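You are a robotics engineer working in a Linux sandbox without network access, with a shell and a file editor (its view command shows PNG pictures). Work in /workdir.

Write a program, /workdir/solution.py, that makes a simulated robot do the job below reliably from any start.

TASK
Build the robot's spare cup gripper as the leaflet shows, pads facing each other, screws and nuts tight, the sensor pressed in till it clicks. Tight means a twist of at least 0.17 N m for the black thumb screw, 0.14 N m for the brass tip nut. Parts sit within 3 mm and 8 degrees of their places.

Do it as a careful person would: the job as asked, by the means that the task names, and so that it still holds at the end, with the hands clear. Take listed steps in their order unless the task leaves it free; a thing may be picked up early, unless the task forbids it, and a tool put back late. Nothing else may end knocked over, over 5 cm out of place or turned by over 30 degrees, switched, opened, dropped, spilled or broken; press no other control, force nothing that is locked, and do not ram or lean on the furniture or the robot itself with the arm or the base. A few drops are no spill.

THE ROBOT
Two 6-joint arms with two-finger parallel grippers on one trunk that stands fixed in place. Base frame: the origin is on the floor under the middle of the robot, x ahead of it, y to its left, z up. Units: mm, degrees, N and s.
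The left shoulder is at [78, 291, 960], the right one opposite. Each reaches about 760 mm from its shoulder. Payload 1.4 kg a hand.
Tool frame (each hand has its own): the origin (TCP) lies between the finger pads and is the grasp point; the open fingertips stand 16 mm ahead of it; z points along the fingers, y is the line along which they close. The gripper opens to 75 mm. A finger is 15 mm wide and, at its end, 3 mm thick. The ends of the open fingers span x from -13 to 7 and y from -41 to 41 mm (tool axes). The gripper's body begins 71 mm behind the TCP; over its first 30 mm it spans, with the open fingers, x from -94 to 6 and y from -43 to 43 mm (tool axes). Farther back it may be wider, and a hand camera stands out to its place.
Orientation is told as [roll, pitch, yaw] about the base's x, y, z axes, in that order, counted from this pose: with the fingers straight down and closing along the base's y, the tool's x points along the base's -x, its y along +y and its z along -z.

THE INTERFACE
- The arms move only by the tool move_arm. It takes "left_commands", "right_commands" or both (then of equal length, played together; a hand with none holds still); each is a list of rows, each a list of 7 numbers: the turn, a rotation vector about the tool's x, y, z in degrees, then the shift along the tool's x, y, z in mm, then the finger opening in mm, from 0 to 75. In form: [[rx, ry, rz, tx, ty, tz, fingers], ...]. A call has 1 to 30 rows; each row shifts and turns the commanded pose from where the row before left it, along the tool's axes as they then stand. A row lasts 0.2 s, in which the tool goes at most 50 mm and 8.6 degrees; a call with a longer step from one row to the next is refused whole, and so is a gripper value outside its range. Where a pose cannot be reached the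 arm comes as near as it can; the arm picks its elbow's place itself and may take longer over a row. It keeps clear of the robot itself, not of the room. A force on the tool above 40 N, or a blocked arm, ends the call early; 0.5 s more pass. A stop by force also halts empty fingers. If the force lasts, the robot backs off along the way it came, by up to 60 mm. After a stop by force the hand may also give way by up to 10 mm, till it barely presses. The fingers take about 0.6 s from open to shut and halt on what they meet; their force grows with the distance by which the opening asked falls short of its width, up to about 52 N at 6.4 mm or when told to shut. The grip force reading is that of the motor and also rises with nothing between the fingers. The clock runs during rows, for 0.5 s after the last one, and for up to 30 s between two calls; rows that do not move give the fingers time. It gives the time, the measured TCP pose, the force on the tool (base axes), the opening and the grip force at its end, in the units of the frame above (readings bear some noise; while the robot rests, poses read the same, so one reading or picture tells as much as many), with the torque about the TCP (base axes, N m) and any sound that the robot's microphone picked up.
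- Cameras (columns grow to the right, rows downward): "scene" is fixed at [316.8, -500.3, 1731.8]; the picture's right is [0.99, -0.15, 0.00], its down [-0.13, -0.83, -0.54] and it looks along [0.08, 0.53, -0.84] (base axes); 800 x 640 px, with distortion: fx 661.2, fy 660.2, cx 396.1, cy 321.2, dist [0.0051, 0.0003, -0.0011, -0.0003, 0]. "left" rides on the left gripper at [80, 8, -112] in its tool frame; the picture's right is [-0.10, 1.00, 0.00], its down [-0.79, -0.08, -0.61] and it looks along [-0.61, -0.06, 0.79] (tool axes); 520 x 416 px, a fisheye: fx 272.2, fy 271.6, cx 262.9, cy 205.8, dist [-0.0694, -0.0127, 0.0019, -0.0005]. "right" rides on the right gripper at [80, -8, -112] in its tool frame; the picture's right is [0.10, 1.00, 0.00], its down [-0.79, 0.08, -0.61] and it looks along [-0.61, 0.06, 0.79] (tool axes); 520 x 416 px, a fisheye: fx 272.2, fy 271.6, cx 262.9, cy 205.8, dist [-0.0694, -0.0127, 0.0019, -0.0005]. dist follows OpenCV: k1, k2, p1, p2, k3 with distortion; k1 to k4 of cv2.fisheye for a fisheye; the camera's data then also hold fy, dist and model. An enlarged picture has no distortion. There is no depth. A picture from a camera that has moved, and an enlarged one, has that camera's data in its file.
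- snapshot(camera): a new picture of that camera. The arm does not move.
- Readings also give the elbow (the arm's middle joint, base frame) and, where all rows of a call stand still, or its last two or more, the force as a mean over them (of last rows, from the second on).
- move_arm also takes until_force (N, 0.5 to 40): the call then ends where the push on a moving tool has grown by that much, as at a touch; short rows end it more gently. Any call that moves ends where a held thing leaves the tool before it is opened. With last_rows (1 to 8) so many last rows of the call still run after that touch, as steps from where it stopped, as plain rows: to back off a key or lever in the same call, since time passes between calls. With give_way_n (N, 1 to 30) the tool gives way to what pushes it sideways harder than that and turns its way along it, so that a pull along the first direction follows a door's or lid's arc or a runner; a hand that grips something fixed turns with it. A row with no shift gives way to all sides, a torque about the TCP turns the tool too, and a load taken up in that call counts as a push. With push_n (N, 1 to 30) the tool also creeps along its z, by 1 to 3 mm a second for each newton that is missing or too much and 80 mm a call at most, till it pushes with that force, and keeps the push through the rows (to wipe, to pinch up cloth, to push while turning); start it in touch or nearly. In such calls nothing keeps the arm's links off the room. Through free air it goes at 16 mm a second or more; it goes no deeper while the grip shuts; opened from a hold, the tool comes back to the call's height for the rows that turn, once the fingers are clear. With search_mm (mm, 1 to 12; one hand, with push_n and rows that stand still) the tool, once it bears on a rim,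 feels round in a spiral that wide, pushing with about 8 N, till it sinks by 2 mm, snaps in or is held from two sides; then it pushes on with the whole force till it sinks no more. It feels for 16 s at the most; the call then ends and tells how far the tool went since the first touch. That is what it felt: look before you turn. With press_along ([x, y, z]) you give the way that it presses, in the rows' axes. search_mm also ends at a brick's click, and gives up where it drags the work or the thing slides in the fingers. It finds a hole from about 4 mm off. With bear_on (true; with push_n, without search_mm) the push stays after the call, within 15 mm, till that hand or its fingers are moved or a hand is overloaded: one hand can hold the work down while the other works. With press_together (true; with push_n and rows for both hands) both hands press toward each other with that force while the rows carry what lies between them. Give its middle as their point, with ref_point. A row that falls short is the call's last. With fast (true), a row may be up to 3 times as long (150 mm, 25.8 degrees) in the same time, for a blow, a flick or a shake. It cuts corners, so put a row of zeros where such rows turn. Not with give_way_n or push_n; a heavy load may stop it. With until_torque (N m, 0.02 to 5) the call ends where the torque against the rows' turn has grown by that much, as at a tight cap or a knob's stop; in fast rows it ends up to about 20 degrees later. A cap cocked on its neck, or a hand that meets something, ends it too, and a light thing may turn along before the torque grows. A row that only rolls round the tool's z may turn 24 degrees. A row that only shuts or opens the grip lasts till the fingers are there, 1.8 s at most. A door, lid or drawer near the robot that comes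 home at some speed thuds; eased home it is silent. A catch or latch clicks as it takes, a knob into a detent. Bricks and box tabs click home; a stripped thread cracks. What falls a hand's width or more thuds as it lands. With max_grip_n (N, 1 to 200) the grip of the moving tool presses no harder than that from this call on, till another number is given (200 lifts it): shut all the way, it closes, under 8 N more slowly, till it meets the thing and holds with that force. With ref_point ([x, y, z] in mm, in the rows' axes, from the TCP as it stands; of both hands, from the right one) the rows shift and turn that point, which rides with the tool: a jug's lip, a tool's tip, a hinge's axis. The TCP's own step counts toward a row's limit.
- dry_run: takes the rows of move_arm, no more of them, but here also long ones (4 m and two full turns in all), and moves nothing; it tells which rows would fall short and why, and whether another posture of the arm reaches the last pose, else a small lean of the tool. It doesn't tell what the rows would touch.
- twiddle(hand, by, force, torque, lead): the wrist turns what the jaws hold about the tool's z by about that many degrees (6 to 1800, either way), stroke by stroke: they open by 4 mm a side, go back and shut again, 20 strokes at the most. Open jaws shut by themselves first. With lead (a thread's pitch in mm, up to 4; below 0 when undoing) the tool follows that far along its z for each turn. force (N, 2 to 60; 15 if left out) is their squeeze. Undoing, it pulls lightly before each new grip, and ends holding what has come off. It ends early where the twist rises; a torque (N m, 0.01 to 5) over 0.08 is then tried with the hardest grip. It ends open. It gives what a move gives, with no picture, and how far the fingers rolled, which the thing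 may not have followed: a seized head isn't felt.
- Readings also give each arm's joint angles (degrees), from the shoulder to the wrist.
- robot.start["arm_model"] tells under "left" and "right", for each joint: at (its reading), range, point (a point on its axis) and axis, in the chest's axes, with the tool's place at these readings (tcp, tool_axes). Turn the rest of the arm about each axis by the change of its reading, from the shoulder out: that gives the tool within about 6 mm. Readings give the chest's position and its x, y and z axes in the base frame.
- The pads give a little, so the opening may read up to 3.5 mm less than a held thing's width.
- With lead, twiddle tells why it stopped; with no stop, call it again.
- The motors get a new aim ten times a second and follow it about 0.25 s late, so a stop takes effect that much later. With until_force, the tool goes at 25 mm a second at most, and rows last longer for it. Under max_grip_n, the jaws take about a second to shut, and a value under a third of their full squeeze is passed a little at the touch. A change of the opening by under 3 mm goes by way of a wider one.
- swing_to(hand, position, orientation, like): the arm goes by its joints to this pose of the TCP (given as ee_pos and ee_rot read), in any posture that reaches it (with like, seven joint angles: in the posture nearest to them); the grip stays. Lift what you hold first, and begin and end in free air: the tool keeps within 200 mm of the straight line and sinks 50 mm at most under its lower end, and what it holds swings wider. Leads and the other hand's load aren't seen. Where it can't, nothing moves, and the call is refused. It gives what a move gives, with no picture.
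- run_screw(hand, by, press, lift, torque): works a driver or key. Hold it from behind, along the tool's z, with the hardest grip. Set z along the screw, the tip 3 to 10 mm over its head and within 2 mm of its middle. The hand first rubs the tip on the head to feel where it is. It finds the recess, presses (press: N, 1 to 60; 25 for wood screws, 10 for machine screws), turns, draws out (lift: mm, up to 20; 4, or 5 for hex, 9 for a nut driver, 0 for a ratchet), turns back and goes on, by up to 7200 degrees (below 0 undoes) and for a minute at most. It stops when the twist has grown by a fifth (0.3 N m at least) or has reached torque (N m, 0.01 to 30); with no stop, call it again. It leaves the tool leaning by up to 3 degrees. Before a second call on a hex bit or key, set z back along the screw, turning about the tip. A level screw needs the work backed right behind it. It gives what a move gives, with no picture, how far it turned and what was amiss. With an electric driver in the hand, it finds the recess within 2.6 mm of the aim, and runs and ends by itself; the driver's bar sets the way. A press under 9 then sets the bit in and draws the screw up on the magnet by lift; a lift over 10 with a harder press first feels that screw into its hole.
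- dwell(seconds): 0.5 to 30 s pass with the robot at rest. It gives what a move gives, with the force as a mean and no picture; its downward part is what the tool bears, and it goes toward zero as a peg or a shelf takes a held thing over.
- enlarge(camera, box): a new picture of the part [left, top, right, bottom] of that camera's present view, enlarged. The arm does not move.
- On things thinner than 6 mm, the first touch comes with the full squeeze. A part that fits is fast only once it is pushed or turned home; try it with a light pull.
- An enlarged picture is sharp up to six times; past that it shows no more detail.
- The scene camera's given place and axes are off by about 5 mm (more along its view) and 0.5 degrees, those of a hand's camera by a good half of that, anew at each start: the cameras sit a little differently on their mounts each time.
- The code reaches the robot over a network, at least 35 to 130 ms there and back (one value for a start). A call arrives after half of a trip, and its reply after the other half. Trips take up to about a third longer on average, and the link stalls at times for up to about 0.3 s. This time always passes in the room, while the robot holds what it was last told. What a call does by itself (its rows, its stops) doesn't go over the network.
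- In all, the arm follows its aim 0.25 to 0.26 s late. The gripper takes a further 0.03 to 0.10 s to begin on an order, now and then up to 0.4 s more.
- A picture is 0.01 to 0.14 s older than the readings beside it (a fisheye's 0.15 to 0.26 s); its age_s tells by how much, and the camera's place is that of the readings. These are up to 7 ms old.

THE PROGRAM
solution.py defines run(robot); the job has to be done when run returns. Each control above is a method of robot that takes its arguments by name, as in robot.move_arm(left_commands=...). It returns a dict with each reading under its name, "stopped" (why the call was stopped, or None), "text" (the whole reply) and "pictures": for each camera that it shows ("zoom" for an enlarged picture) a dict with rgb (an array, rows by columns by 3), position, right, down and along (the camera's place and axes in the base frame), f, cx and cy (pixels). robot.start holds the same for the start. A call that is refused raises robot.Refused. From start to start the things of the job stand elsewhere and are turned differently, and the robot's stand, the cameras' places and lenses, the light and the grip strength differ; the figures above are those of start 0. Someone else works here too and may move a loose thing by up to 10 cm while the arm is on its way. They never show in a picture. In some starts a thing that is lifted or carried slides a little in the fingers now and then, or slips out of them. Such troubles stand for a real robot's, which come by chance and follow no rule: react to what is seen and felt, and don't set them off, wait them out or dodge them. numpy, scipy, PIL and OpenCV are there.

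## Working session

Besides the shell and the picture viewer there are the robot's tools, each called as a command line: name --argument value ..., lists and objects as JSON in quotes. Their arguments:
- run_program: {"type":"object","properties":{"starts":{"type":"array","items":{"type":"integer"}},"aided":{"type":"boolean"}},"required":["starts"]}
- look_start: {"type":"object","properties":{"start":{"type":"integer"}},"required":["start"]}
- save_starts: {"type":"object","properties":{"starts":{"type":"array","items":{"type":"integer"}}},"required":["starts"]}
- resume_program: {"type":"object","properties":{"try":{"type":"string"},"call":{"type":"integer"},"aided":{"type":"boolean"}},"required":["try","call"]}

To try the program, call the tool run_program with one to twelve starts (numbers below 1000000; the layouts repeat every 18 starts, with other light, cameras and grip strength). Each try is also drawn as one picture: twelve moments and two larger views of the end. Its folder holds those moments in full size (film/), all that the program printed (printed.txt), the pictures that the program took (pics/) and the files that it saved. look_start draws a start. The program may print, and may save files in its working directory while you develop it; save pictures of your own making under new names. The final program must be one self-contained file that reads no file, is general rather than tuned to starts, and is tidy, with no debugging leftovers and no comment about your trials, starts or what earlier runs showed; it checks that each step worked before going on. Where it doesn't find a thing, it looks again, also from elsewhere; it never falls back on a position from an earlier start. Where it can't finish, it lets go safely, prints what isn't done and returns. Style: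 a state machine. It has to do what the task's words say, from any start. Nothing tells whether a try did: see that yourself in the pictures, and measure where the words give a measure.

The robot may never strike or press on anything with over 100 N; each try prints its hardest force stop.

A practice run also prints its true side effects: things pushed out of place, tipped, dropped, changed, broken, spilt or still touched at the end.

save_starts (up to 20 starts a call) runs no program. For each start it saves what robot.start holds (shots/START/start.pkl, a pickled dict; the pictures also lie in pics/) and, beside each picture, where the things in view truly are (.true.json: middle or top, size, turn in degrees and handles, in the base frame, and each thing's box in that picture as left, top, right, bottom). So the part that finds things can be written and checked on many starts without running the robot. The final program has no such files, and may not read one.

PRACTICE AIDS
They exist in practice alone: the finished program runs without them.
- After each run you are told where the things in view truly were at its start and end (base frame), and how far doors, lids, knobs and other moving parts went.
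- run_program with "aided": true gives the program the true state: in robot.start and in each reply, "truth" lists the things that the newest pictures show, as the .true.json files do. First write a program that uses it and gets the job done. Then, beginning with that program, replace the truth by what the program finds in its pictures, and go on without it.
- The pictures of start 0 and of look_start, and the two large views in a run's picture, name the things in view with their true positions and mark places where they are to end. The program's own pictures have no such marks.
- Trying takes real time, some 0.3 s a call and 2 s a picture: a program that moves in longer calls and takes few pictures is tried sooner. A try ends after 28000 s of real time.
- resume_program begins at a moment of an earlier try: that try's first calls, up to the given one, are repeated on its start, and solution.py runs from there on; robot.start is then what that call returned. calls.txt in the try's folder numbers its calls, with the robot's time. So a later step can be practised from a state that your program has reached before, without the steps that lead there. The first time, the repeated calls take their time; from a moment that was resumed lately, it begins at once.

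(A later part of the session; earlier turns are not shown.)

```bash
cd /workdir && cat src/m5_vision.py src/m7_cell.py
```

```text
from m3_shapes import *


# ----------------------------------------------------------------------------
# Pictures, and fitting shapes to their edges
# ----------------------------------------------------------------------------

class View:
    """An enlarged picture, its camera's pose, and what of the robot stands before it, told in the camera's frame."""

    def __init__(self, picture, camera, screens=()):
        self.rgb = np.asarray(picture["rgb"])
        self.f = picture["f"]
        self.centre = np.array([picture["cx"], picture["cy"]]) - 0.5
        self.size = np.array(self.rgb.shape[1::-1])
        self.camera, self.screens = camera, screens
        self.tone = cv2.GaussianBlur(self.rgb.astype(np.float32), (0, 0), 0.7)
        self.cache = {}

    def project(self, points):
        local = apply(inv(self.camera), points)
        return local[..., :2] / np.maximum(local[..., 2:], 1.0) * self.f + self.centre

    def rays(self, pixels):
        slopes = (np.asarray(pixels, float) - self.centre) / self.f
        return np.concatenate([slopes, np.ones_like(slopes[..., :1])], -1) @ self.camera[:3, :3].T

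    def at_height(self, pixels, z):
        rays = self.rays(pixels)
        return self.camera[:3, 3] + rays * (z - self.camera[2, 3]) / np.minimum(rays[..., 2:], -1e-3)

    def inside(self, pixels, border=3):
        return ((pixels > border) & (pixels < self.size - 1 - border)).all(-1)

    def shows(self, points, blockers=()):
        seen, eye = self.inside(self.project(points)), self.camera[:3, 3]
        for shape, frame, grow in [(s, self.camera @ place, g) for s, place, g in self.screens] + list(blockers):
            seen[seen] = ~hidden(points[seen], eye, shape, frame, grow)
        return seen

    def mm_per_pixel(self, point):
        return max(apply(inv(self.camera), point)[2], 30.0) / self.f


def sample(image, pixels):
    spots = np.ascontiguousarray(pixels, np.float32).reshape(len(pixels), -1, 2)
    values = cv2.remap(image, spots, None, cv2.INTER_LINEAR, borderMode=cv2.BORDER_REPLICATE)
    return values.reshape(pixels.shape[:-1] + image.shape[2:])


class Outline:
    """The edge points of a rigid group of shapes that one view shows."""

    def __init__(self, view, group, frame, blockers=(), spacing=7.0):
        self.view = view
        eye = view.camera[:3, 3]
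        placed = [(shape, frame @ place, 0.6) for shape, place in group]
        points, directions, numbers = [], [], []
        for index, (shape, place) in enumerate(group):
            world = frame @ place
            mm = view.mm_per_pixel(apply(world, shape.ball()[0]))
            local, along, edge = shape.edge_points(apply(inv(world), eye), spacing * mm)
            spots = apply(world, local)
            seen = view.shows(spots, placed[:index] + placed[index + 1:] + list(blockers))
            points.append(apply(place, local[seen]))
            directions.append(along[seen] @ place[:3, :3].T)
            numbers.append(edge[seen] + 1000 * index)
        self.points, self.directions, self.numbers = np.vstack(points), np.vstack(directions), np.concatenate(numbers)

    def pixels(self, frame):
        return self.view.project(apply(frame, self.points))

    def scan(self, frame, reach):
        """Measure the edge strength along each point's normal, up to reach pixels either way."""
        self.origins = self.pixels(frame)
        tangents = unit(self.view.project(apply(frame, self.points + 0.1 * self.directions)) - self.origins)
        self.normals = tangents[:, ::-1] * [1, -1]
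        self.reach = int(np.ceil(reach))
        offsets = np.arange(-self.reach - 1, self.reach + 2, dtype=np.float32)
        line = self.origins[:, None] + offsets[:, None] * self.normals[:, None]
        before, middle, after = (sample(self.view.tone, line + side * tangents[:, None]) for side in (-1.5, 0, 1.5))
        profile = (before + middle + after) / 3
        self.strength = norm(profile[:, 2:] - profile[:, :-2]) / 2 * self.view.inside(line[:, 1:-1], 1)
        along = norm(after - before)[:, 1:-1] / 3
        faint = 0.03 * (profile[:, 1:-1].mean(2) + 40)
        self.quality = self.strength ** 2 / (self.strength ** 2 + 6 * along ** 2 + faint ** 2)

    def peaks(self, count=4):
        """The offsets and qualities of the best few edges on each normal."""
        left, here, right = self.strength[:, :-2], self.strength[:, 1:-1], self.strength[:, 2:]
        nearby = cv2.dilate(self.strength.astype(np.float32), np.ones((1, 9), np.uint8))[:, 1:-1]
        quality = self.quality[:, 1:-1] * ((here > left) & (here >= right)) * np.minimum(1, 1.5 * here / (nearby + 1e-6))
        fraction = np.clip(0.5 * (right - left) / np.maximum(2 * here - left - right, 1e-6), -0.5, 0.5)
        best = np.argsort(-quality, axis=1)[:, :count]
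        return best + 1 - self.reach + np.take_along_axis(fraction, best, 1), np.take_along_axis(quality, best, 1)

    def moved(self, frame):
        return ((self.pixels(frame) - self.origins) * self.normals).sum(1)

    def jacobian(self, frame):
        """How many pixels each point moves along its normal for a step of the frame."""
        to_camera = inv(self.view.camera) @ frame
        local = apply(to_camera, self.points)
        depth = local[:, 2:]
        pull = np.c_[self.normals, -(self.normals * local[:, :2]).sum(1, keepdims=True) / depth] * self.view.f / depth
        pull = pull @ to_camera[:3, :3]
        return np.c_[pull, np.radians(np.cross(self.points, pull))]


class Fit:
    def __init__(self, frame, score=0.0, count=0, information=None):
        self.frame, self.score, self.count = frame, score, count
        self.information = np.zeros((6, 6)) if information is None else information


def fit(views, group, frame, slack, blockers=(), reaches=(10, 4), anchor=None, spacing=7.0):
    """Refine the pose of a group of shapes. slack tells how far each of its six steps may stray from anchor."""
    anchor = frame if anchor is None else anchor
    stiffness = np.diag(1 / np.square(slack)) if np.ndim(slack) == 1 else slack
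    for reach in reaches:
        outlines = [Outline(view, group, frame, blockers, spacing) for view in views]
        outlines = [outline for outline in outlines if len(outline.points) > 3]
        if sum(len(outline.points) for outline in outlines) < 10:
            return Fit(frame)
        for outline in outlines:
            outline.scan(frame, reach + 2)
        offsets, quality = (np.vstack(part) for part in zip(*(outline.peaks() for outline in outlines)))
        jacobian = np.vstack([outline.jacobian(frame) for outline in outlines])
        for width in np.geomspace(max(reach / 2, 1.0), max(reach / 8, 0.7), 7):
            misses = offsets - np.concatenate([outline.moved(frame) for outline in outlines])[:, None]
            votes = quality * np.exp(-0.5 * (misses / width) ** 2)
            support = votes.sum(1)
            weights = support / (support + 0.3) / (2 * width) ** 2
            miss = (votes * misses).sum(1) / (support + 1e-9)
            information = jacobian.T @ (jacobian * weights[:, None])
            pull = jacobian.T @ (weights * miss) - stiffness @ step_of(inv(anchor) @ frame)
            frame = frame @ step(np.linalg.solve(information + stiffness, pull))
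    leeway = max(1.2, 0.35 / views[0].mm_per_pixel(frame[:3, 3]))
    score = (quality * np.exp(-0.5 * (misses / leeway) ** 2)).max(1).mean()
    return Fit(frame, float(score), len(miss), information)


def sweep(views, group, frame, steps, blockers=(), blur=2.0, spacing=9.0):
    """How well the edges match after each of many small steps of the frame."""
    total, count = np.zeros(len(steps)), 0
    for view in views:
        outline = Outline(view, group, frame, blockers, spacing)
        if len(outline.points) < 4:
            continue
        pixels = outline.pixels(frame)
        tangents = view.project(apply(frame, outline.points + 0.1 * outline.directions)) - pixels
        bins = np.round(np.arctan2(tangents[:, 1], tangents[:, 0]) / np.pi * 8).astype(int) % 8
        flow = np.stack([(outline.pixels(frame @ step(0.1 * axis)) - pixels) * 10 for axis in np.eye(6)])
        maps, scale = edge_maps(view, blur)
        spots = ((pixels + np.tensordot(steps, flow, 1) + 0.5) / scale + 1).astype(np.int32)
        columns = np.clip(spots[..., 0], 0, maps.shape[2] - 1)
        rows = np.clip(spots[..., 1], 0, maps.shape[1] - 1)
        total += maps[bins, rows, columns].sum(1)
        count += len(pixels)
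    return total / max(count, 12)


def edge_maps(view, blur):
    """For eight directions, how clearly an edge of that direction passes within blur pixels."""
    if "edges" not in view.cache:
        dx, dy = (cv2.Sobel(np.log(view.tone + 40), cv2.CV_32F, *order, scale=0.125) for order in ((1, 0), (0, 1)))
        xx, xy, yy = (cv2.GaussianBlur(cv2.transform(a * b, np.ones((1, 3))), (0, 0), 0.8)
                      for a, b in ((dx, dx), (dx, dy), (dy, dy)))
        view.cache["edges"] = []
        for angle in np.arange(8) * np.pi / 8:
            sine, cosine = float(np.sin(angle)), float(np.cos(angle))
            across = sine * sine * xx - 2 * sine * cosine * xy + cosine * cosine * yy
            view.cache["edges"].append(across / (across + 5 * (xx + yy - across) + 0.04 ** 2))
    blur = int(round(blur))
    scale = max(1, blur // 2)
    if blur not in view.cache:
        kernel = np.ones((blur // 2 * 2 + 1,) * 2, np.uint8)
        maps = [cv2.resize(cv2.dilate(edges, kernel), None, fx=1 / scale, fy=1 / scale, interpolation=cv2.INTER_AREA)
                for edges in view.cache["edges"]]
        view.cache[blur] = np.stack([np.pad(cv2.GaussianBlur(m, (0, 0), 0.4 * blur / scale), 1) for m in maps])
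    return view.cache[blur], scale


def search(views, group, frames, reach, slack, blockers=(), level=True, keep=2):
    """Fit a group that lies within reach of one of the frames: on their level, or else across the first view."""
    mm = views[0].mm_per_pixel(frames[0][:3, 3])
    blur = int(np.clip(reach / mm / 18, 2, 6)) * 2
    offsets = span(reach, 0.8 * blur * mm)
    shifts = grid(offsets, offsets, (0,)) @ (np.eye(3) if level else views[0].camera[:3, :3].T)
    guesses = []
    for frame in frames:
        steps = np.c_[shifts @ frame[:3, :3], 0 * shifts]
        scores = sweep(views[:1], group, frame, steps, blockers, blur)
        for _ in range(keep):
            best = scores.argmax()
            guesses.append((scores[best], shifted(frame, shifts[best])))
            scores[norm(shifts - shifts[best]) < 2.5 * blur * mm] = -1
    guesses.sort(key=lambda guess: -guess[0])
    fits = [fit(views, group, frame, slack, blockers, (2.2 * blur, 1.1 * blur, 3)) for _, frame in guesses[:keep]]
    return max(fits, key=lambda found: found.score)


def slack_about(frame, pivot, slack):
    """The stiffness of a frame that may stray by slack along and about the axes of pivot."""
    carried = carry_step(inv(pivot) @ frame)
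    return carried.T @ np.diag(1 / np.square(slack)) @ carried


def plan_view(view, frame, xs, ys):
    """The picture laid onto the xy plane of a frame: rows follow xs, columns ys."""
    points = apply(frame, np.stack(np.meshgrid(xs, ys, [0.0], indexing="ij"), -1)[:, :, 0])
    pixels = view.project(points)
    return sample(view.tone, pixels), view.inside(pixels)
from m6_arm import *


# ----------------------------------------------------------------------------
# The work cell: what stands where. Everything is told relative to the housing as it was first found.
# ----------------------------------------------------------------------------

FREE = np.array([30.0, 30, 30, 10, 10, 10])
BENCH = rect(-570, 560, -300, 190)


class Part:
    def __init__(self, kind, frame, score):
        self.kind, self.frame, self.score = kind, frame, score
        self.seat = None

    def centre(self):
        return apply(self.frame, self.kind.shape.ball()[0])

    def corners(self):
        return apply(self.frame, self.kind.shape.corners())


def platform_shape():
    shape = Shape("platform")
    shape.block(rect(-110, 150, -420, 420), 820, 893)
    shape.block(circle(30, -40, count=8), 893, 1500)
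    return shape


class Cell:
    def __init__(self, robot):
        self.robot = robot
        self.arms = [Arm(self, side) for side in ("left", "right")]
        self.lens = robot.start["pictures"]["scene"]
        self.eye = camera_of(self.lens)
        self.housing = None
        self.fixtures = {"platform": (platform_shape(), np.eye(4))}
        self.parts = []
        self.working = None
        self.heard = ""

    def call(self, name, **arguments):
        reply = getattr(self.robot, name)(**arguments)
        for arm in self.arms:
            if arm.side + "_ee_pos" in reply:
                arm.read(reply)
        self.heard += " ".join(line for line in reply["text"].lower().splitlines() if line.startswith("sound"))
        return reply

    def add(self, part):
        if part.kind is BOARD:
            self.fixtures["board"] = BOARD.shape, part.frame
            self.parts += [Part(DOWEL, part.frame @ flat(x, y, 6), 0.0) for x, y in DOWEL_HOLES]
            return
        if part.kind is COVER:
            self.fixtures.setdefault("cradle", (CRADLE, part.frame))
        self.parts.append(part)

    def prune(self):
        """Where more of a kind have been seen than the kit holds, forget those that show least clearly now."""
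        for kind in KINDS:
            for part in self.loose(kind) * (self.lacking(kind) < 0):
                found = self.fit_resting(kind, [part.frame], self.scene_view(part.corners(), 20), 6.0, part)
                if found.count > 40 and found.score < 0.4:
                    part.score = found.score
            while self.lacking(kind) < 0:
                self.parts.remove(min(self.loose(kind), key=lambda part: part.score))

    def area(self, x0, x1):
        return apply(self.housing, grid((x0, x1), (-220, 190), (-HOUSING_HEIGHT, -20)))

    def loose(self, kind=None):
        held = [arm.held for arm in self.arms]
        return [part for part in self.parts if kind in (None, part.kind) and not part.seat and part not in held]

    def lacking(self, kind):
        return kind.count - sum(part.kind is kind for part in self.parts)

    def standing(self, *left_out):
        """The shape and pose of everything that is not in a hand."""
        left_out += tuple(arm.held for arm in self.arms)
        return list(self.fixtures.values()) + [(part.kind.shape, part.frame) for part in self.parts if part not in left_out]

    def room(self, solids, enough, *left_out, floor=True):
        room, things = enough, self.standing(*left_out)
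        centres = np.array([apply(frame, shape.ball()[0]) for shape, frame in things])
        radii = np.array([shape.ball()[1] for shape, _ in things])
        for shape, frame in solids:
            if floor:
                room = min(room, apply(frame, shape.corners())[:, 2].min() - TABLE)
            centre, radius = shape.ball()
            for k in np.flatnonzero(norm(centres - apply(frame, centre)) < radii + radius + room):
                room = min(room, clearance(shape, frame, *things[k], max(room, 1.0)))
        return room

    def blockers(self, *left_out):
        held = [(arm.held.kind.shape, arm.tool() @ arm.grasp, 1.5) for arm in self.arms if arm.held and arm.held not in left_out]
        return held + [(shape, frame, 0.0) for shape, frame in self.standing(*left_out)]

    def scene_view(self, points=None, margin=8.0):
        box = [0, 0, *np.shape(self.lens["rgb"])[1::-1]]
        if points is not None:
            local = apply(inv(self.eye), points)
            local = np.vstack([local + corner for corner in grid((-margin, margin), (-margin, margin), (0,))])
            box = box_round(self.lens, local, np.array(box[2:]) / 6)
        picture = self.call("enlarge", camera="scene", box=box)["pictures"]["zoom"]
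        screens = [(shape, inv(self.eye) @ frame, grow + 1) for arm in self.arms for shape, frame, grow in arm.blockers()]
        return View(picture, self.eye, screens)

    def supports(self, kind):
        """What a thing of this kind may stand on above the table: the height of its top, its frame and its half sizes."""
        sizes = {"board": (16, (125, 60))} if kind is not COVER else {"board": (16, (125, 60)), "cradle": (0, (40, 30))}
        return [(self.fixtures[name][1][2, 3] + top, self.fixtures[name][1], half)
                for name, (top, half) in sizes.items() if name in self.fixtures]

    def floor(self, kind):
        return TABLE + (12 if kind is COVER and "cradle" not in self.fixtures else 0)

    def levels(self, kind):
        return [level for level, _, _ in self.supports(kind)] + [self.floor(kind)]

    def level_at(self, spot, kind):
        return max([self.floor(kind)] + [level for level, frame, half in self.supports(kind)
                                         if (np.abs(apply(inv(frame), (*spot[:2], 0))[:2]) < half).all()])

    def fit_resting(self, kind, frames, view, reach, *left_out):
        """Fit a part that rests on something level, near one of these poses."""
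        slack = slack_about(frames[0], pose(apply(frames[0], kind.shape.ball()[0])), (5, 5, 0.5, 0.4, 0.4, 10))
        return search([view], [(kind.shape, np.eye(4))], frames, reach, slack, self.blockers(*left_out), keep=min(len(frames), 3))

    # Keeping the arms apart

    def parking(self, arm):
        """The folded posture in which an arm hides least of the table from the scene camera."""
        table = np.vstack([grid(span(450, 50), span(160, 40), (-HOUSING_HEIGHT,)), grid(span(120, 10), span(30, 15), (0, 80))])
        table, choices = apply(self.housing, table), []
        for heading in (-10, -35, -60, -85, -110):
            joints = Arm.FOLDED + (heading, 0, 0, 0, 0, 0)
            solids = arm.solids(arm.tool_at(joints)) + [(arm.links(joints), np.eye(4))]
            share = np.any([hidden(table, self.eye[:3, 3], *solid) for solid in solids], 0).mean()
            choices.append((share + abs(heading + 40) * 1e-4, joints))
        return min(choices, key=lambda choice: choice[0])[1]

    def strain(self, arm, tools, rise):
        """How badly an arm works at each of these tool poses, and up to so far above them."""
        raised_tools = tools.copy()
        raised_tools[:, 2, 3] += rise
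        (joints, spare), (_, spare_above) = arm.chain.inverse(tools), arm.chain.inverse(raised_tools)
        lean = np.degrees(np.arccos(np.clip(-tools[:, 2, 2], -1, 1)))
        sight = np.degrees(np.arcsin(tools[:, 2, :3] @ unit(arm.mount[:3, 3])))
        cost = ((np.maximum(78 - joints[:, 2], 0) / 18) ** 2 + (lean / 45) ** 2 + (np.maximum(35 - sight, 0) / 20) ** 2
                + (np.maximum(20 - np.minimum(spare, spare_above + 4), 0) / 8) ** 2 + (joints[:, 5] / 200) ** 2)
        other = self.arms[self.arms[0] is arm]
        apart = norm((tools[:, :3, 3] - other.chain.forward(other.parked)[0][:3, 3])[:, :2])
        return np.where((spare > 7) & (spare_above > 3) & (apart > 190), cost, np.inf)

    def leeway(self, arm, tool, centre, opening, *left_out):
        """How far a hand has reach and room to turn about the vertical through a point: clockwise, and back."""
        limits, angles = [], np.arange(0, 361, 12.0)
        for way in (-1, 1):
            tools = orbit(tool, centre, way * angles)
            joints, spare = arm.chain.inverse(tools)
            smooth = np.abs(np.diff(joints, axis=0, prepend=joints[:1])).max(1) < 30
            easy = smooth & (spare > 9) & (joints[:, 2] > min(45, joints[0, 2] - 6))
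            roomy = (self.room([(jaws_shape(opening), tool), (wrist_shape(), tool)], 4, *left_out) >= 3.5 for tool in tools)
            limits.append(angles[max(len(list(itertools.takewhile(all, zip(easy, roomy)))) - 1, 0)])
        return limits

    def park(self, arm):
        if np.abs(arm.parked - arm.joints).max() > 5:
            arm.swing(arm.parked)
        arm.trim = np.eye(4)
        self.working = None

    def make_way(self, arm):
        if self.working not in (None, arm):
            self.park(self.working)
        self.working = arm

    # Finding the housing, and the cameras from it

    def housing_guesses(self, view):
        """Places where a picture shows a bright rim round a dark pocket."""
        xs, ys, pitch = np.arange(-100, 950, 3.0), np.arange(-850, 850, 3.0), 3.0
        plan, inside = plan_view(view, flat(z=TABLE + HOUSING_HEIGHT), xs, ys)
        tone = np.log(plan.min(2) + 15).astype(np.float32)
        stencil, guesses = grid(span(120, pitch), span(120, pitch), (0,)), []
        for yaw in range(0, 180, 4):
            x, y = np.abs(apply(flat(yaw=-yaw), stencil)[:, :2]).T.reshape(2, 81, 81)
            rim, pocket = (x < 112) & (y < 27) & ((x > 79) | (y > 20)), (x < 74) & (y < 15)
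            light, dark = (cv2.filter2D(tone, -1, (mask / mask.sum()).astype(np.float32)) for mask in (rim, pocket))
            uneven = cv2.filter2D(tone ** 2, -1, (rim / rim.sum()).astype(np.float32)) - light ** 2
            match = (light - dark - np.sqrt(np.abs(uneven))) * inside
            row, column = np.unravel_index(match.argmax(), match.shape)
            guesses.append((match.max(), flat(xs[row], ys[column], TABLE + HOUSING_HEIGHT, yaw)))
        guesses.sort(key=lambda guess: -guess[0])
        apart = []
        for _, frame in guesses:
            if all(gap(frame, other)[0] > 60 for other in apart):
                apart.append(frame)
        return apart[:3]

    def find_housing(self):
        group = [(HOUSING, np.eye(4))]
        for guess in self.housing_guesses(self.scene_view()):
            view = self.scene_view(apply(guess, HOUSING.corners()), 15)
            found = search([view], group, [guess @ flat(yaw=yaw) for yaw in (-2, 0, 2)], 12, (12, 12, 8, 1, 1, 3))
            if found.score > 0.55 and found.count > 150:
                level = flat(*found.frame[:2, 3], TABLE + HOUSING_HEIGHT, yaw_of(found.frame))
                self.eye = level @ inv(fit([view], group, found.frame, FREE, reaches=(3,)).frame) @ self.eye
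                self.housing = level @ flat(yaw=180 * (level[:2, 1] @ level[:2, 3] > 0))
                self.fixtures["housing"] = HOUSING, self.housing
                return True
        return False

    def find_leaflet(self):
        view, group = self.scene_view(), [(LEAFLET, np.eye(4))]
        frames = [self.housing @ flat(x, y, -HOUSING_HEIGHT, yaw) for x, y, yaw in grid(span(240, 80), (-200, -280), span(24, 3))]
        found = search([view], group, frames, 45, (30, 30, 3, 0.5, 0.5, 4), self.blockers(), keep=3)
        if found.score > 0.5:
            self.fixtures["leaflet"] = LEAFLET, found.frame
        return found.score > 0.5

    def sight_work(self, arm, views, reach=5.0):
        """Find the hand camera from the housing in its pictures. Returns whether that worked."""
        firm = [part for part in self.parts if part.seat and part.kind is COVER]
        group = [(HOUSING, np.eye(4))] + [(part.kind.shape, inv(self.housing) @ part.frame) for part in firm]
        blockers = [blocker for blocker in self.blockers(*firm) if blocker[0] is not HOUSING]
        camera = views[0].camera
        carried = carry_step(inv(self.housing) @ camera)
        stiffness = np.linalg.inv(carried @ arm.calibration.uncertainty(arm.joints) @ carried.T * 2)
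        frames = [self.housing @ flat(yaw=yaw) for yaw in span(reach / 8, 3)] if reach > 16 else [self.housing]
        found = search(views, group, frames, reach, stiffness, blockers, level=False, keep=1 + 2 * (reach > 16))
        if found.score < 0.5 or found.count < 40:
            return False
        seen_from = self.housing @ inv(found.frame) @ camera
        carried = carry_step(inv(camera) @ found.frame)
        arm.calibration.learn(arm.joints, seen_from, carried @ np.linalg.inv(found.information + stiffness / 50) @ carried.T)
        arm.trim = seen_from @ inv(arm.calibration.camera(arm.joints))
        for view in views:
            view.camera = seen_from
        return True

    def sight_tower(self, seat, views):
        """Find a rack anew, with all that it carries: it can slide in the housing."""
        rack = seat.base or seat
        tower = [part for part in self.parts if part.seat and rack in (part.seat, part.seat.base, getattr(part.seat.base, "base", None))]
        before = rack.part.frame
        group = [(part.kind.shape, inv(before) @ part.frame) for part in tower]
        found = fit(views, group, before, np.array([3, 0.4, 0.3, 0.7, 0.5, 0.7]), self.blockers(*tower), anchor=rack.frame(self.housing))
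        if found.score > 0.35:
            for part in tower:
                part.frame = found.frame @ inv(before) @ part.frame

    def look_down_on(self, spot):
        """Bring a hand's camera over a spot; returns that arm, or None."""
        for arm in sorted(self.arms, key=lambda arm: norm(spot - arm.chain.base)):
            tools, joints = arm.viewpoints(spot, (330, 400, 480), (4, 16))
            steep = unit((tools @ arm.mount)[:, :3, 3] - spot)[:, 2] - 0.001 * np.abs(joints - Chain.SQUARE)[:, 4:].sum(1)
            for k in np.argsort(-steep)[:40]:
                if steep[k] > 0.55 and tools[k, 2, 3] > TABLE + 140 and self.room(arm.solids(tools[k], 75), 35) >= 35:
                    if not arm.calibrated:
                        self.calibrate(arm)
                    arm.travel(tools[k], Arm.WIDEST, 0)
                    return arm
        return None

    def calibrate(self, arm):
        """Look at the housing from all round, and at the arm's own fingers."""
        target = self.housing[:3, 3]
        tools, joints = arm.viewpoints(target, (280, 360, 450, 560), (4, 16))
        eyes = (tools @ arm.mount)[:, :3, 3] - target
        usable = (tools[:, 2, 3] > TABLE + 165) & (unit(eyes)[:, 2] > 0.42)
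        tools, joints, far = tools[usable], joints[usable], norm(eyes[usable])
        novelty, chosen = np.full(len(tools), 90.0), []
        while len(chosen) < 7 and novelty.max() > 0:
            best = np.argmax(novelty * (1.6 - far / 500))
            if self.room(arm.solids(tools[best]), 60) >= 60:
                chosen.append(joints[best])
                novelty = np.minimum(novelty, norm((joints - joints[best]) * (2, 1.5, 1, 1, 1, 0.6)))
            novelty[best] = 0
        finger_views = []
        while chosen:
            arm.trim = np.eye(4)
            arm.swing(chosen.pop(int(np.argmin([norm(choice - arm.joints) for choice in chosen]))), 50)
            reach = (70, 45, 30, 25)[min(len(arm.calibration.sightings), 3)]
            self.sight_work(arm, [arm.view(apply(self.housing, HOUSING.corners()), reach * 0.7)], reach)
            if len(chosen) % 2:
                finger_views.append(arm.view(apply(arm.tool(), grid((6,), (-36, 36), (-25, 18)))))
                finger_views[-1].camera, finger_views[-1].screens = arm.mount, ()
        found = search(finger_views, [(jaws_shape(50), np.eye(4))], [np.eye(4)], 9, (3, 3, 3, 0.25, 0.25, 0.25), level=False, keep=3)
        if len(arm.calibration.sightings) < 4 or found.score < 0.4:
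            raise Setback("the %s hand's camera could not be calibrated" % arm.side)
        arm.mount = inv(found.frame) @ arm.mount
        arm.calibrated = True
```

```bash
cd /workdir && cat src/m8_finder.py src/m9_plan.py
```

```text
from m7_cell import *


# ----------------------------------------------------------------------------
# Finding loose things: patches of odd colour on the bench, matched first by silhouette, then by edges
# ----------------------------------------------------------------------------

DEBUG=0
def paint(mask, shape, pixels):
    """Fill in the silhouette of a shape, given the pixels of its corners."""
    pixels, first = np.clip(pixels * 8, -1e5, 1e5).round().astype(np.int32), 0
    for points, _ in shape.blocks:
        cv2.fillConvexPoly(mask, cv2.convexHull(pixels[first:first + len(points)]), 1, shift=3)
        first += len(points)
    return mask


def widened(mask, reach):
    size = 2 * int(np.ceil(reach)) + 1
    return cv2.dilate(mask.astype(np.uint8), cv2.getStructuringElement(cv2.MORPH_ELLIPSE, (size, size))) > 0


class Scan:
    """Where a view shows something on the bench that no known thing accounts for."""

    def __init__(self, cell, view, spot):
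        self.cell, self.view = cell, view
        self.scale = min(1.0, view.mm_per_pixel(spot) / 0.7)
        self.mm = view.mm_per_pixel(spot) / self.scale
        small = cv2.resize(view.tone, None, fx=self.scale, fy=self.scale, interpolation=cv2.INTER_AREA)
        red, green, blue = np.log(cv2.GaussianBlur(small, (0, 0), 0.6) + 4).transpose(2, 0, 1)
        colours = np.dstack([red - green, green - blue, green])
        self.size = green.shape
        ground = view.at_height(self.enlarged(np.indices(self.size)[::-1].transpose(1, 2, 0)), TABLE)
        ground = apply(inv(cell.housing), ground)[..., :2]
        self.open = ((ground > BENCH.min(0)) & (ground < BENCH.max(0))).all(-1)
        board = np.zeros(self.size, bool)
        for shape, frame, _ in cell.blockers() + [(s, view.camera @ place, g) for s, place, g in view.screens]:
            if shape is BOARD.shape:
                board = self.silhouette(shape, frame)
            else:
                self.cover(shape, frame)
        bare = colours[self.open & ~board] if (self.open & ~board).any() else colours[0]
        colours -= np.median(bare[bare[:, 2] < np.percentile(bare[:, 2], 25) + 0.4], axis=0)
        wood = np.median(colours[board], axis=0)[:2] if board.any() else np.ones(2)
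        woody = np.clip(colours[..., :2] @ wood / (wood @ wood), 0, 1.3) * widened(board, 5 / self.mm)
        self.odd = np.clip((norm(colours[..., :2] - woody[..., None] * wood) - 0.11) / 0.05, -1, 1)
        self.hue, self.tone = np.degrees(np.arctan2(colours[..., 1], colours[..., 0])), colours[..., 2]
        if "board" not in cell.fixtures:
            self.odd = np.maximum(self.odd, np.clip((self.tone - 0.45) / 0.1, -1, 1))

    def enlarged(self, pixels):
        return (pixels + 0.5) / self.scale - 0.5

    def project(self, points):
        return (self.view.project(points) + 0.5) * self.scale - 0.5

    def silhouette(self, shape, frame):
        return paint(np.zeros(self.size, np.uint8), shape, self.project(apply(frame, shape.corners()))) > 0

    def cover(self, shape, frame):
        self.open &= ~widened(self.silhouette(shape, frame), (4 if shape.ball()[1] > 100 else 2) / self.mm)

    def patches(self):
        """Masks of the unexplained patches, the largest first."""
        odd = cv2.morphologyEx((self.open & (self.odd > 0.5)).astype(np.uint8), cv2.MORPH_OPEN, np.ones((2, 2)))
        count, labels = cv2.connectedComponents(widened(odd, 2 / self.mm).astype(np.uint8))
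        areas = np.bincount(labels[odd > 0], minlength=count) * self.mm ** 2
        return [(labels == k) & (odd > 0) for k in np.argsort(-areas) if areas[k] > 45]

    def extent(self, patch):
        """Points round whatever makes a patch."""
        pixels = self.enlarged(cv2.convexHull(cv2.findNonZero(patch.astype(np.uint8))).reshape(-1, 2))
        return self.view.at_height(pixels, TABLE + 10)

    def evidence(self, kind, where=...):
        """From 1 where a pixel has the colour of this kind to -1 where it shows bare table."""
        hue, stray, darkest, lightest = kind.colour
        odd, tone = self.odd[where], self.tone[where]
        likely = (np.abs(wrap(self.hue[where] - hue)) < stray) & (tone > darkest) & (tone < lightest)
        dark = np.clip(-tone / 0.4 - 0.7, 0, 1.5 if kind.colour is BLACK else 1)
        plain = odd * (1 - dark) * (0.4 if kind.colour is STEEL else 1)
        return (np.where(odd > 0, odd * likely, plain) * self.open[where]).astype(np.float32)

    def suggests(self, kind, patch):
        """Whether enough of a patch has the colour of a kind."""
        area = (self.evidence(kind, patch) > 0).sum()
        return area > 0.2 * patch.sum() and area * self.mm ** 2 > 0.05 * kind.shape.ball()[1] ** 2

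    def guesses(self, kind, patch):
        """For each way that a kind can lie: how much of a patch it accounts for, and its likeliest poses."""
        evidence = self.evidence(kind)
        rows, columns = np.nonzero(patch & (evidence > 0))
        centre, radius = kind.shape.ball()
        middle = np.array([columns.mean(), rows.mean()])
        coarse = max(1.0, radius / self.mm / 32)
        half = int(1.25 * radius / self.mm / coarse)
        reach = int(min(0.7 * radius / self.mm + 0.2 * max(np.ptp(rows), np.ptp(columns)), 80 / self.mm) / coarse)
        window = cv2.warpAffine(cv2.GaussianBlur(evidence, (0, 0), 0.4 * coarse),
                                np.c_[np.eye(2) / coarse, half + reach - middle / coarse], (2 * (half + reach) + 1,) * 2)
        for rest, _ in kind.rests:
            height, matches = apply(rest, centre)[2], []
            footing = self.footing(middle, height, kind)
            for yaw in kind.yaws(rest, 15 / max(1, radius // 28, kind.turns // 2)):
                pixels = (self.project(apply(flat(*footing, yaw) @ rest, kind.shape.corners())) - middle) / coarse + half
                template = paint(np.zeros((2 * half + 1,) * 2, np.float32), kind.shape, pixels)
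                _, match, _, shift = cv2.minMaxLoc(cv2.matchTemplate(window, template, cv2.TM_CCORR))
                if match > 0.2 * template.sum():
                    matches.append((match * coarse ** 2, yaw, middle + np.subtract(shift, reach) * coarse))
            matches.sort(key=lambda entry: -entry[0])
            if matches:
                yield matches[0][0], kind, [flat(*self.footing(pixel, height, kind), yaw) @ rest
                                            for match, yaw, pixel in matches[:12] if match > 0.85 * matches[0][0]]

    def footing(self, pixel, height, kind):
        """Where a thing stands whose middle shows at this pixel, so high over its foot."""
        for level in self.cell.levels(kind):
            x, y, _ = self.view.at_height(self.enlarged(pixel), level + height)
            if self.cell.level_at((x, y), kind) >= level:
                return x, y, level

    def identify(self, patch, kinds):
        """The part that makes a patch, or None."""
        guesses = [guess for kind in kinds if self.suggests(kind, patch) for guess in self.guesses(kind, patch)]
        best, merit = None, 0.0
        for match, kind, frames in guesses:
            if all(match > (0.85 if other is kind else 0.55) * rival for rival, other, _ in guesses):
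                found = self.cell.fit_resting(kind, frames, self.view, 5.0)
                found.score -= 0.07 * (tilt_of(found.frame) > 20)
                worth = (found.score - 0.3) * np.sqrt(found.count) * match
                if DEBUG: print(kind.name,round(match),round(tilt_of(found.frame)),round(yaw_of(found.frame)),round(found.score,2),found.count,round(worth))
                if found.score > 0.4 and worth > merit:
                    best, merit = Part(kind, found.frame, found.score), worth
        return best

    def parts(self, kinds, extent):
        """Add to the cell the parts that show within these points, and return them."""
        wanted = np.zeros(self.size, np.uint8)
        cv2.fillConvexPoly(wanted, cv2.convexHull(self.project(extent).round().astype(np.int32)), 1)
        found = []
        while patches := [patch for patch in self.patches() if wanted[patch].mean() > 0.3]:
            part = self.identify(patches[0], kinds)
            if part:
                found.append(part)
                self.cell.add(part)
                self.cover(part.kind.shape, part.frame)
            if not part or self.open[patches[0]].mean() > 0.9:
                self.open &= ~patches[0]
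        return found


def survey(cell, look, area, kinds):
    """Look at an area, then closely at each odd patch in it, and add what is recognised to the cell."""
    wide = Scan(cell, look(area), area.mean(0))
    for patch in wide.patches():
        if (patch & wide.open).sum() * wide.mm ** 2 < 45 or not any(wide.suggests(kind, patch) for kind in kinds):
            continue
        extent = wide.extent(patch)
        close = Scan(cell, look(extent, 35), extent.mean(0))
        for part in close.parts(kinds, extent):
            wide.cover(part.kind.shape, part.frame)
from m8_finder import *


# ----------------------------------------------------------------------------
# Planning: which arm holds a part how, and where it sets it down on the way if one hold will not do
# ----------------------------------------------------------------------------

class Hold:
    """A way to hold a kind of part: the tool's pose in the part's frame."""

    def __init__(self, kind, tool, width, cost):
        self.kind, self.tool, self.width, self.cost = kind, tool, width, cost

    def fits(self):
        return all(clearance(shape, self.tool, self.kind.shape, np.eye(4), 3) > 0.5
                   for shape in (jaws_shape(self.width + 3), wrist_shape()))


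@functools.lru_cache(None)
def holds_of(kind):
    holds = []
    for point, heading, width, depths in kind.grips:
        for side, pitch, depth in itertools.product((0,) if kind.round else (0, 180), range(-170, 181, 10), depths):
            tool = flat(*point, heading + side) @ spin(y=pitch) @ pose(axes=FINGERS_DOWN) @ flat(z=depth - 16)
            cost = 0.25 * (depths[0] - depth) + 0.03 * norm(np.subtract(point, kind.grips[0][0]))
            holds.append(Hold(kind, tool, width, cost))
    return holds


class Move:
    """One arm takes a part from one pose to another, which is a seat or a place on the table."""

    def __init__(self, part, arm, hold, start, end, seat, cost):
        self.part, self.arm, self.hold, self.start, self.end, self.seat, self.cost = part, arm, hold, start, end, seat, cost


class Planner:
    """A graph of places and of holds by an arm; an edge is a tool pose, checked for room only when it is wanted."""

    RELAY = 2.5
    SIDE_ROOM = 6

    def __init__(self, cell, kind, seats):
        self.cell, self.kind, self.holds = cell, kind, holds_of(kind)
        self.parts, self.seats = cell.loose(kind), seats
        self.edges = []
        self.places = [self.levelled(part.frame) for part in self.parts]
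        self.places += [shifted(seat.frame(cell.housing), UP * release_height(kind)) for seat in seats]
        self.ends = len(self.places)
        self.connect(range(len(self.parts)), 0.5, 60)
        self.connect(range(len(self.parts), self.ends), 1.0, seats[0].entries[0] + 25)

    def levelled(self, frame):
        """A round part's pose, turned about its axis so that the jaws close level if it lies."""
        lying = self.kind.round and abs(frame[2, 2]) < 0.9
        return frame @ flat(yaw=np.degrees(np.arctan2(frame[2, 1], frame[2, 0]))) if lying else frame

    def connect(self, numbers, care, rise, extra=0.0):
        """Add the edges of some places at which the part lies alike."""
        hold_tools = np.array([hold.tool for hold in self.holds])
        hold_costs = np.array([hold.cost for hold in self.holds])
        local = self.kind.alike[:, None] @ hold_tools[None]
        for number in numbers:
            place = self.places[number]
            heights = place[2] @ local
            alike, hold = np.nonzero((heights[..., 2] < -0.25) & (np.abs(heights[..., 1]) < 0.35))
            lowest = [(heights[alike, hold] @ raised(shape.corners(), 1).T).min(1) for shape in (jaws_shape(20), wrist_shape())]
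            clear = (lowest[0] > TABLE + 0.5) & (lowest[1] > TABLE + 6)
            alike, hold = alike[clear], hold[clear]
            tools = place @ local[alike, hold]
            for index, arm in enumerate(self.cell.arms):
                cost = care * self.cell.strain(arm, tools, rise) + hold_costs[hold] / 2 + extra + 0.01
                self.edges.append(np.c_[np.full(len(hold), number), 2 * hold + index, alike, cost, 0 * hold][cost < 50])

    def add_relays(self):
        """Add free spots on the table, with every steady way for the part to lie there."""
        radius = norm(apply(self.kind.rests[0][0], self.kind.shape.corners())[:, :2]).max()
        pillar = Shape("pillar")
        pillar.block(circle(radius, count=12), 0, 40)
        spots = apply(self.cell.housing, grid(span(420, 30), np.arange(-150, 160 - radius, 30), (-HOUSING_HEIGHT,)))
        spots = np.vstack([spots] + [np.r_[part.centre()[:2], TABLE] for part in self.parts])
        rooms = np.array([min(clearance(pillar, pose(spot), *thing, 30) for thing in self.cell.standing(*self.near(spot)))
                          for spot in spots])
        left, right = (norm((spots - arm.chain.base)[:, :2]) for arm in self.cell.arms)
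        wishes = [np.maximum(left, right)] + [np.abs(far - wish) + 0.2 * norm(spots - self.cell.housing[:3, 3])
                                              for far in (left, right) for wish in (270, 400, 520)]
        for spot in spots[np.unique([np.argmin(wish - 5 * rooms + 1e4 * (rooms < 10)) for wish in wishes])]:
            for rest, tipping in self.kind.rests:
                if tipping > 12:
                    first = len(self.places)
                    self.places += [flat(*spot, yaw) @ rest for yaw in self.kind.yaws(rest, 20)]
                    self.connect(range(first, len(self.places)), 0.5, 60, self.RELAY / 2 + (rest[2, 2] < 0.9) + 10 / tipping)

    def near(self, spot):
        return [part for part in self.parts if norm((part.centre() - spot)[:2]) < 1]

    def crowding(self, number, arm, hold, frame):
        """What it costs that the hand has little room at a place."""
        if not hold.fits:
            return np.inf
        tool, room = frame @ hold.tool, 8.0
        left_out = self.near(apply(frame, self.kind.shape.ball()[0]))
        seated = len(self.parts) <= number < self.ends
        wide = hold.width + (self.SIDE_ROOM if seated else 2 * self.SIDE_ROOM)
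        for rise, opening in ((0, wide), (0, hold.width), (12, wide), (30, wide), (55, wide)):
            raised_tool = shifted(tool, UP * rise)
            room = min(self.cell.room([(jaws_shape(opening), raised_tool)], room, *left_out, floor=False),
                       self.cell.room([(wrist_shape(), raised_tool)], room + 5, *left_out) - 5)
            if room < 0.8:
                return np.inf
        if seated and self.kind in THREADED:
            ahead, back = self.cell.leeway(arm, tool, frame[:3, 3], hold.width + 8)
            return max(0, 400 / (ahead + back + 1) - 2) + max(0, 60 / (ahead + 6) - 0.6)
        return 3 / room - 3 / 8

    def best(self):
        """The first move on the cheapest way from a part to a seat, or None."""
        edges = np.vstack(self.edges)
        self.edges = [edges]
        count, (place, node, alike) = len(self.places), edges[:, :3].astype(int).T
        for _ in range(1500):
            reach, carried = np.full(count, np.inf), np.full(2 * len(self.holds), np.inf)
            reach[len(self.parts):self.ends] = 0
            for _ in range(1 if count == self.ends else 3):
                np.minimum.at(carried, node, np.where(place < len(self.parts), np.inf, reach[place] + edges[:, 3]))
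                np.minimum.at(reach, place, carried[node] + edges[:, 3])
            first = at = int(np.argmin(reach[:len(self.parts)]))
            if reach[at] == np.inf:
                break
            way = []
            while reach[at] > 0:
                way.append(np.argmin(np.where(place == at, carried[node] + edges[:, 3], np.inf)))
                onward = (node == node[way[-1]]) & (place >= len(self.parts))
                way.append(np.argmin(np.where(onward, reach[place] + edges[:, 3], np.inf)))
                at = place[way[-1]]
            frames = [self.places[place[k]] @ self.kind.alike[alike[k]] for k in way]
            if edges[way, 4].all():
                seat = self.seats[at - len(self.parts)] if len(way) == 2 else None
                hold, index = divmod(node[way[0]], 2)
                return Move(self.parts[first], self.cell.arms[index], self.holds[hold], *frames[:2], seat, reach[first])
            for k, frame in zip(way, frames):
                if not edges[k, 4]:
                    edges[k, 3:] += self.crowding(place[k], self.cell.arms[node[k] % 2], self.holds[node[k] // 2], frame), 1
        return None


def release_height(kind):
    """The cover is held deeper than it is thick, so it slides down its dowels by itself at the last."""
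    return 6.0 if kind is COVER else 0.0


def plan(cell, seats):
    planner = Planner(cell, seats[0].kind, seats)
    move = planner.best()
    if move is None or move.cost > Planner.RELAY + 1.5:
        planner.add_relays()
        move = planner.best() or move
    return move
```

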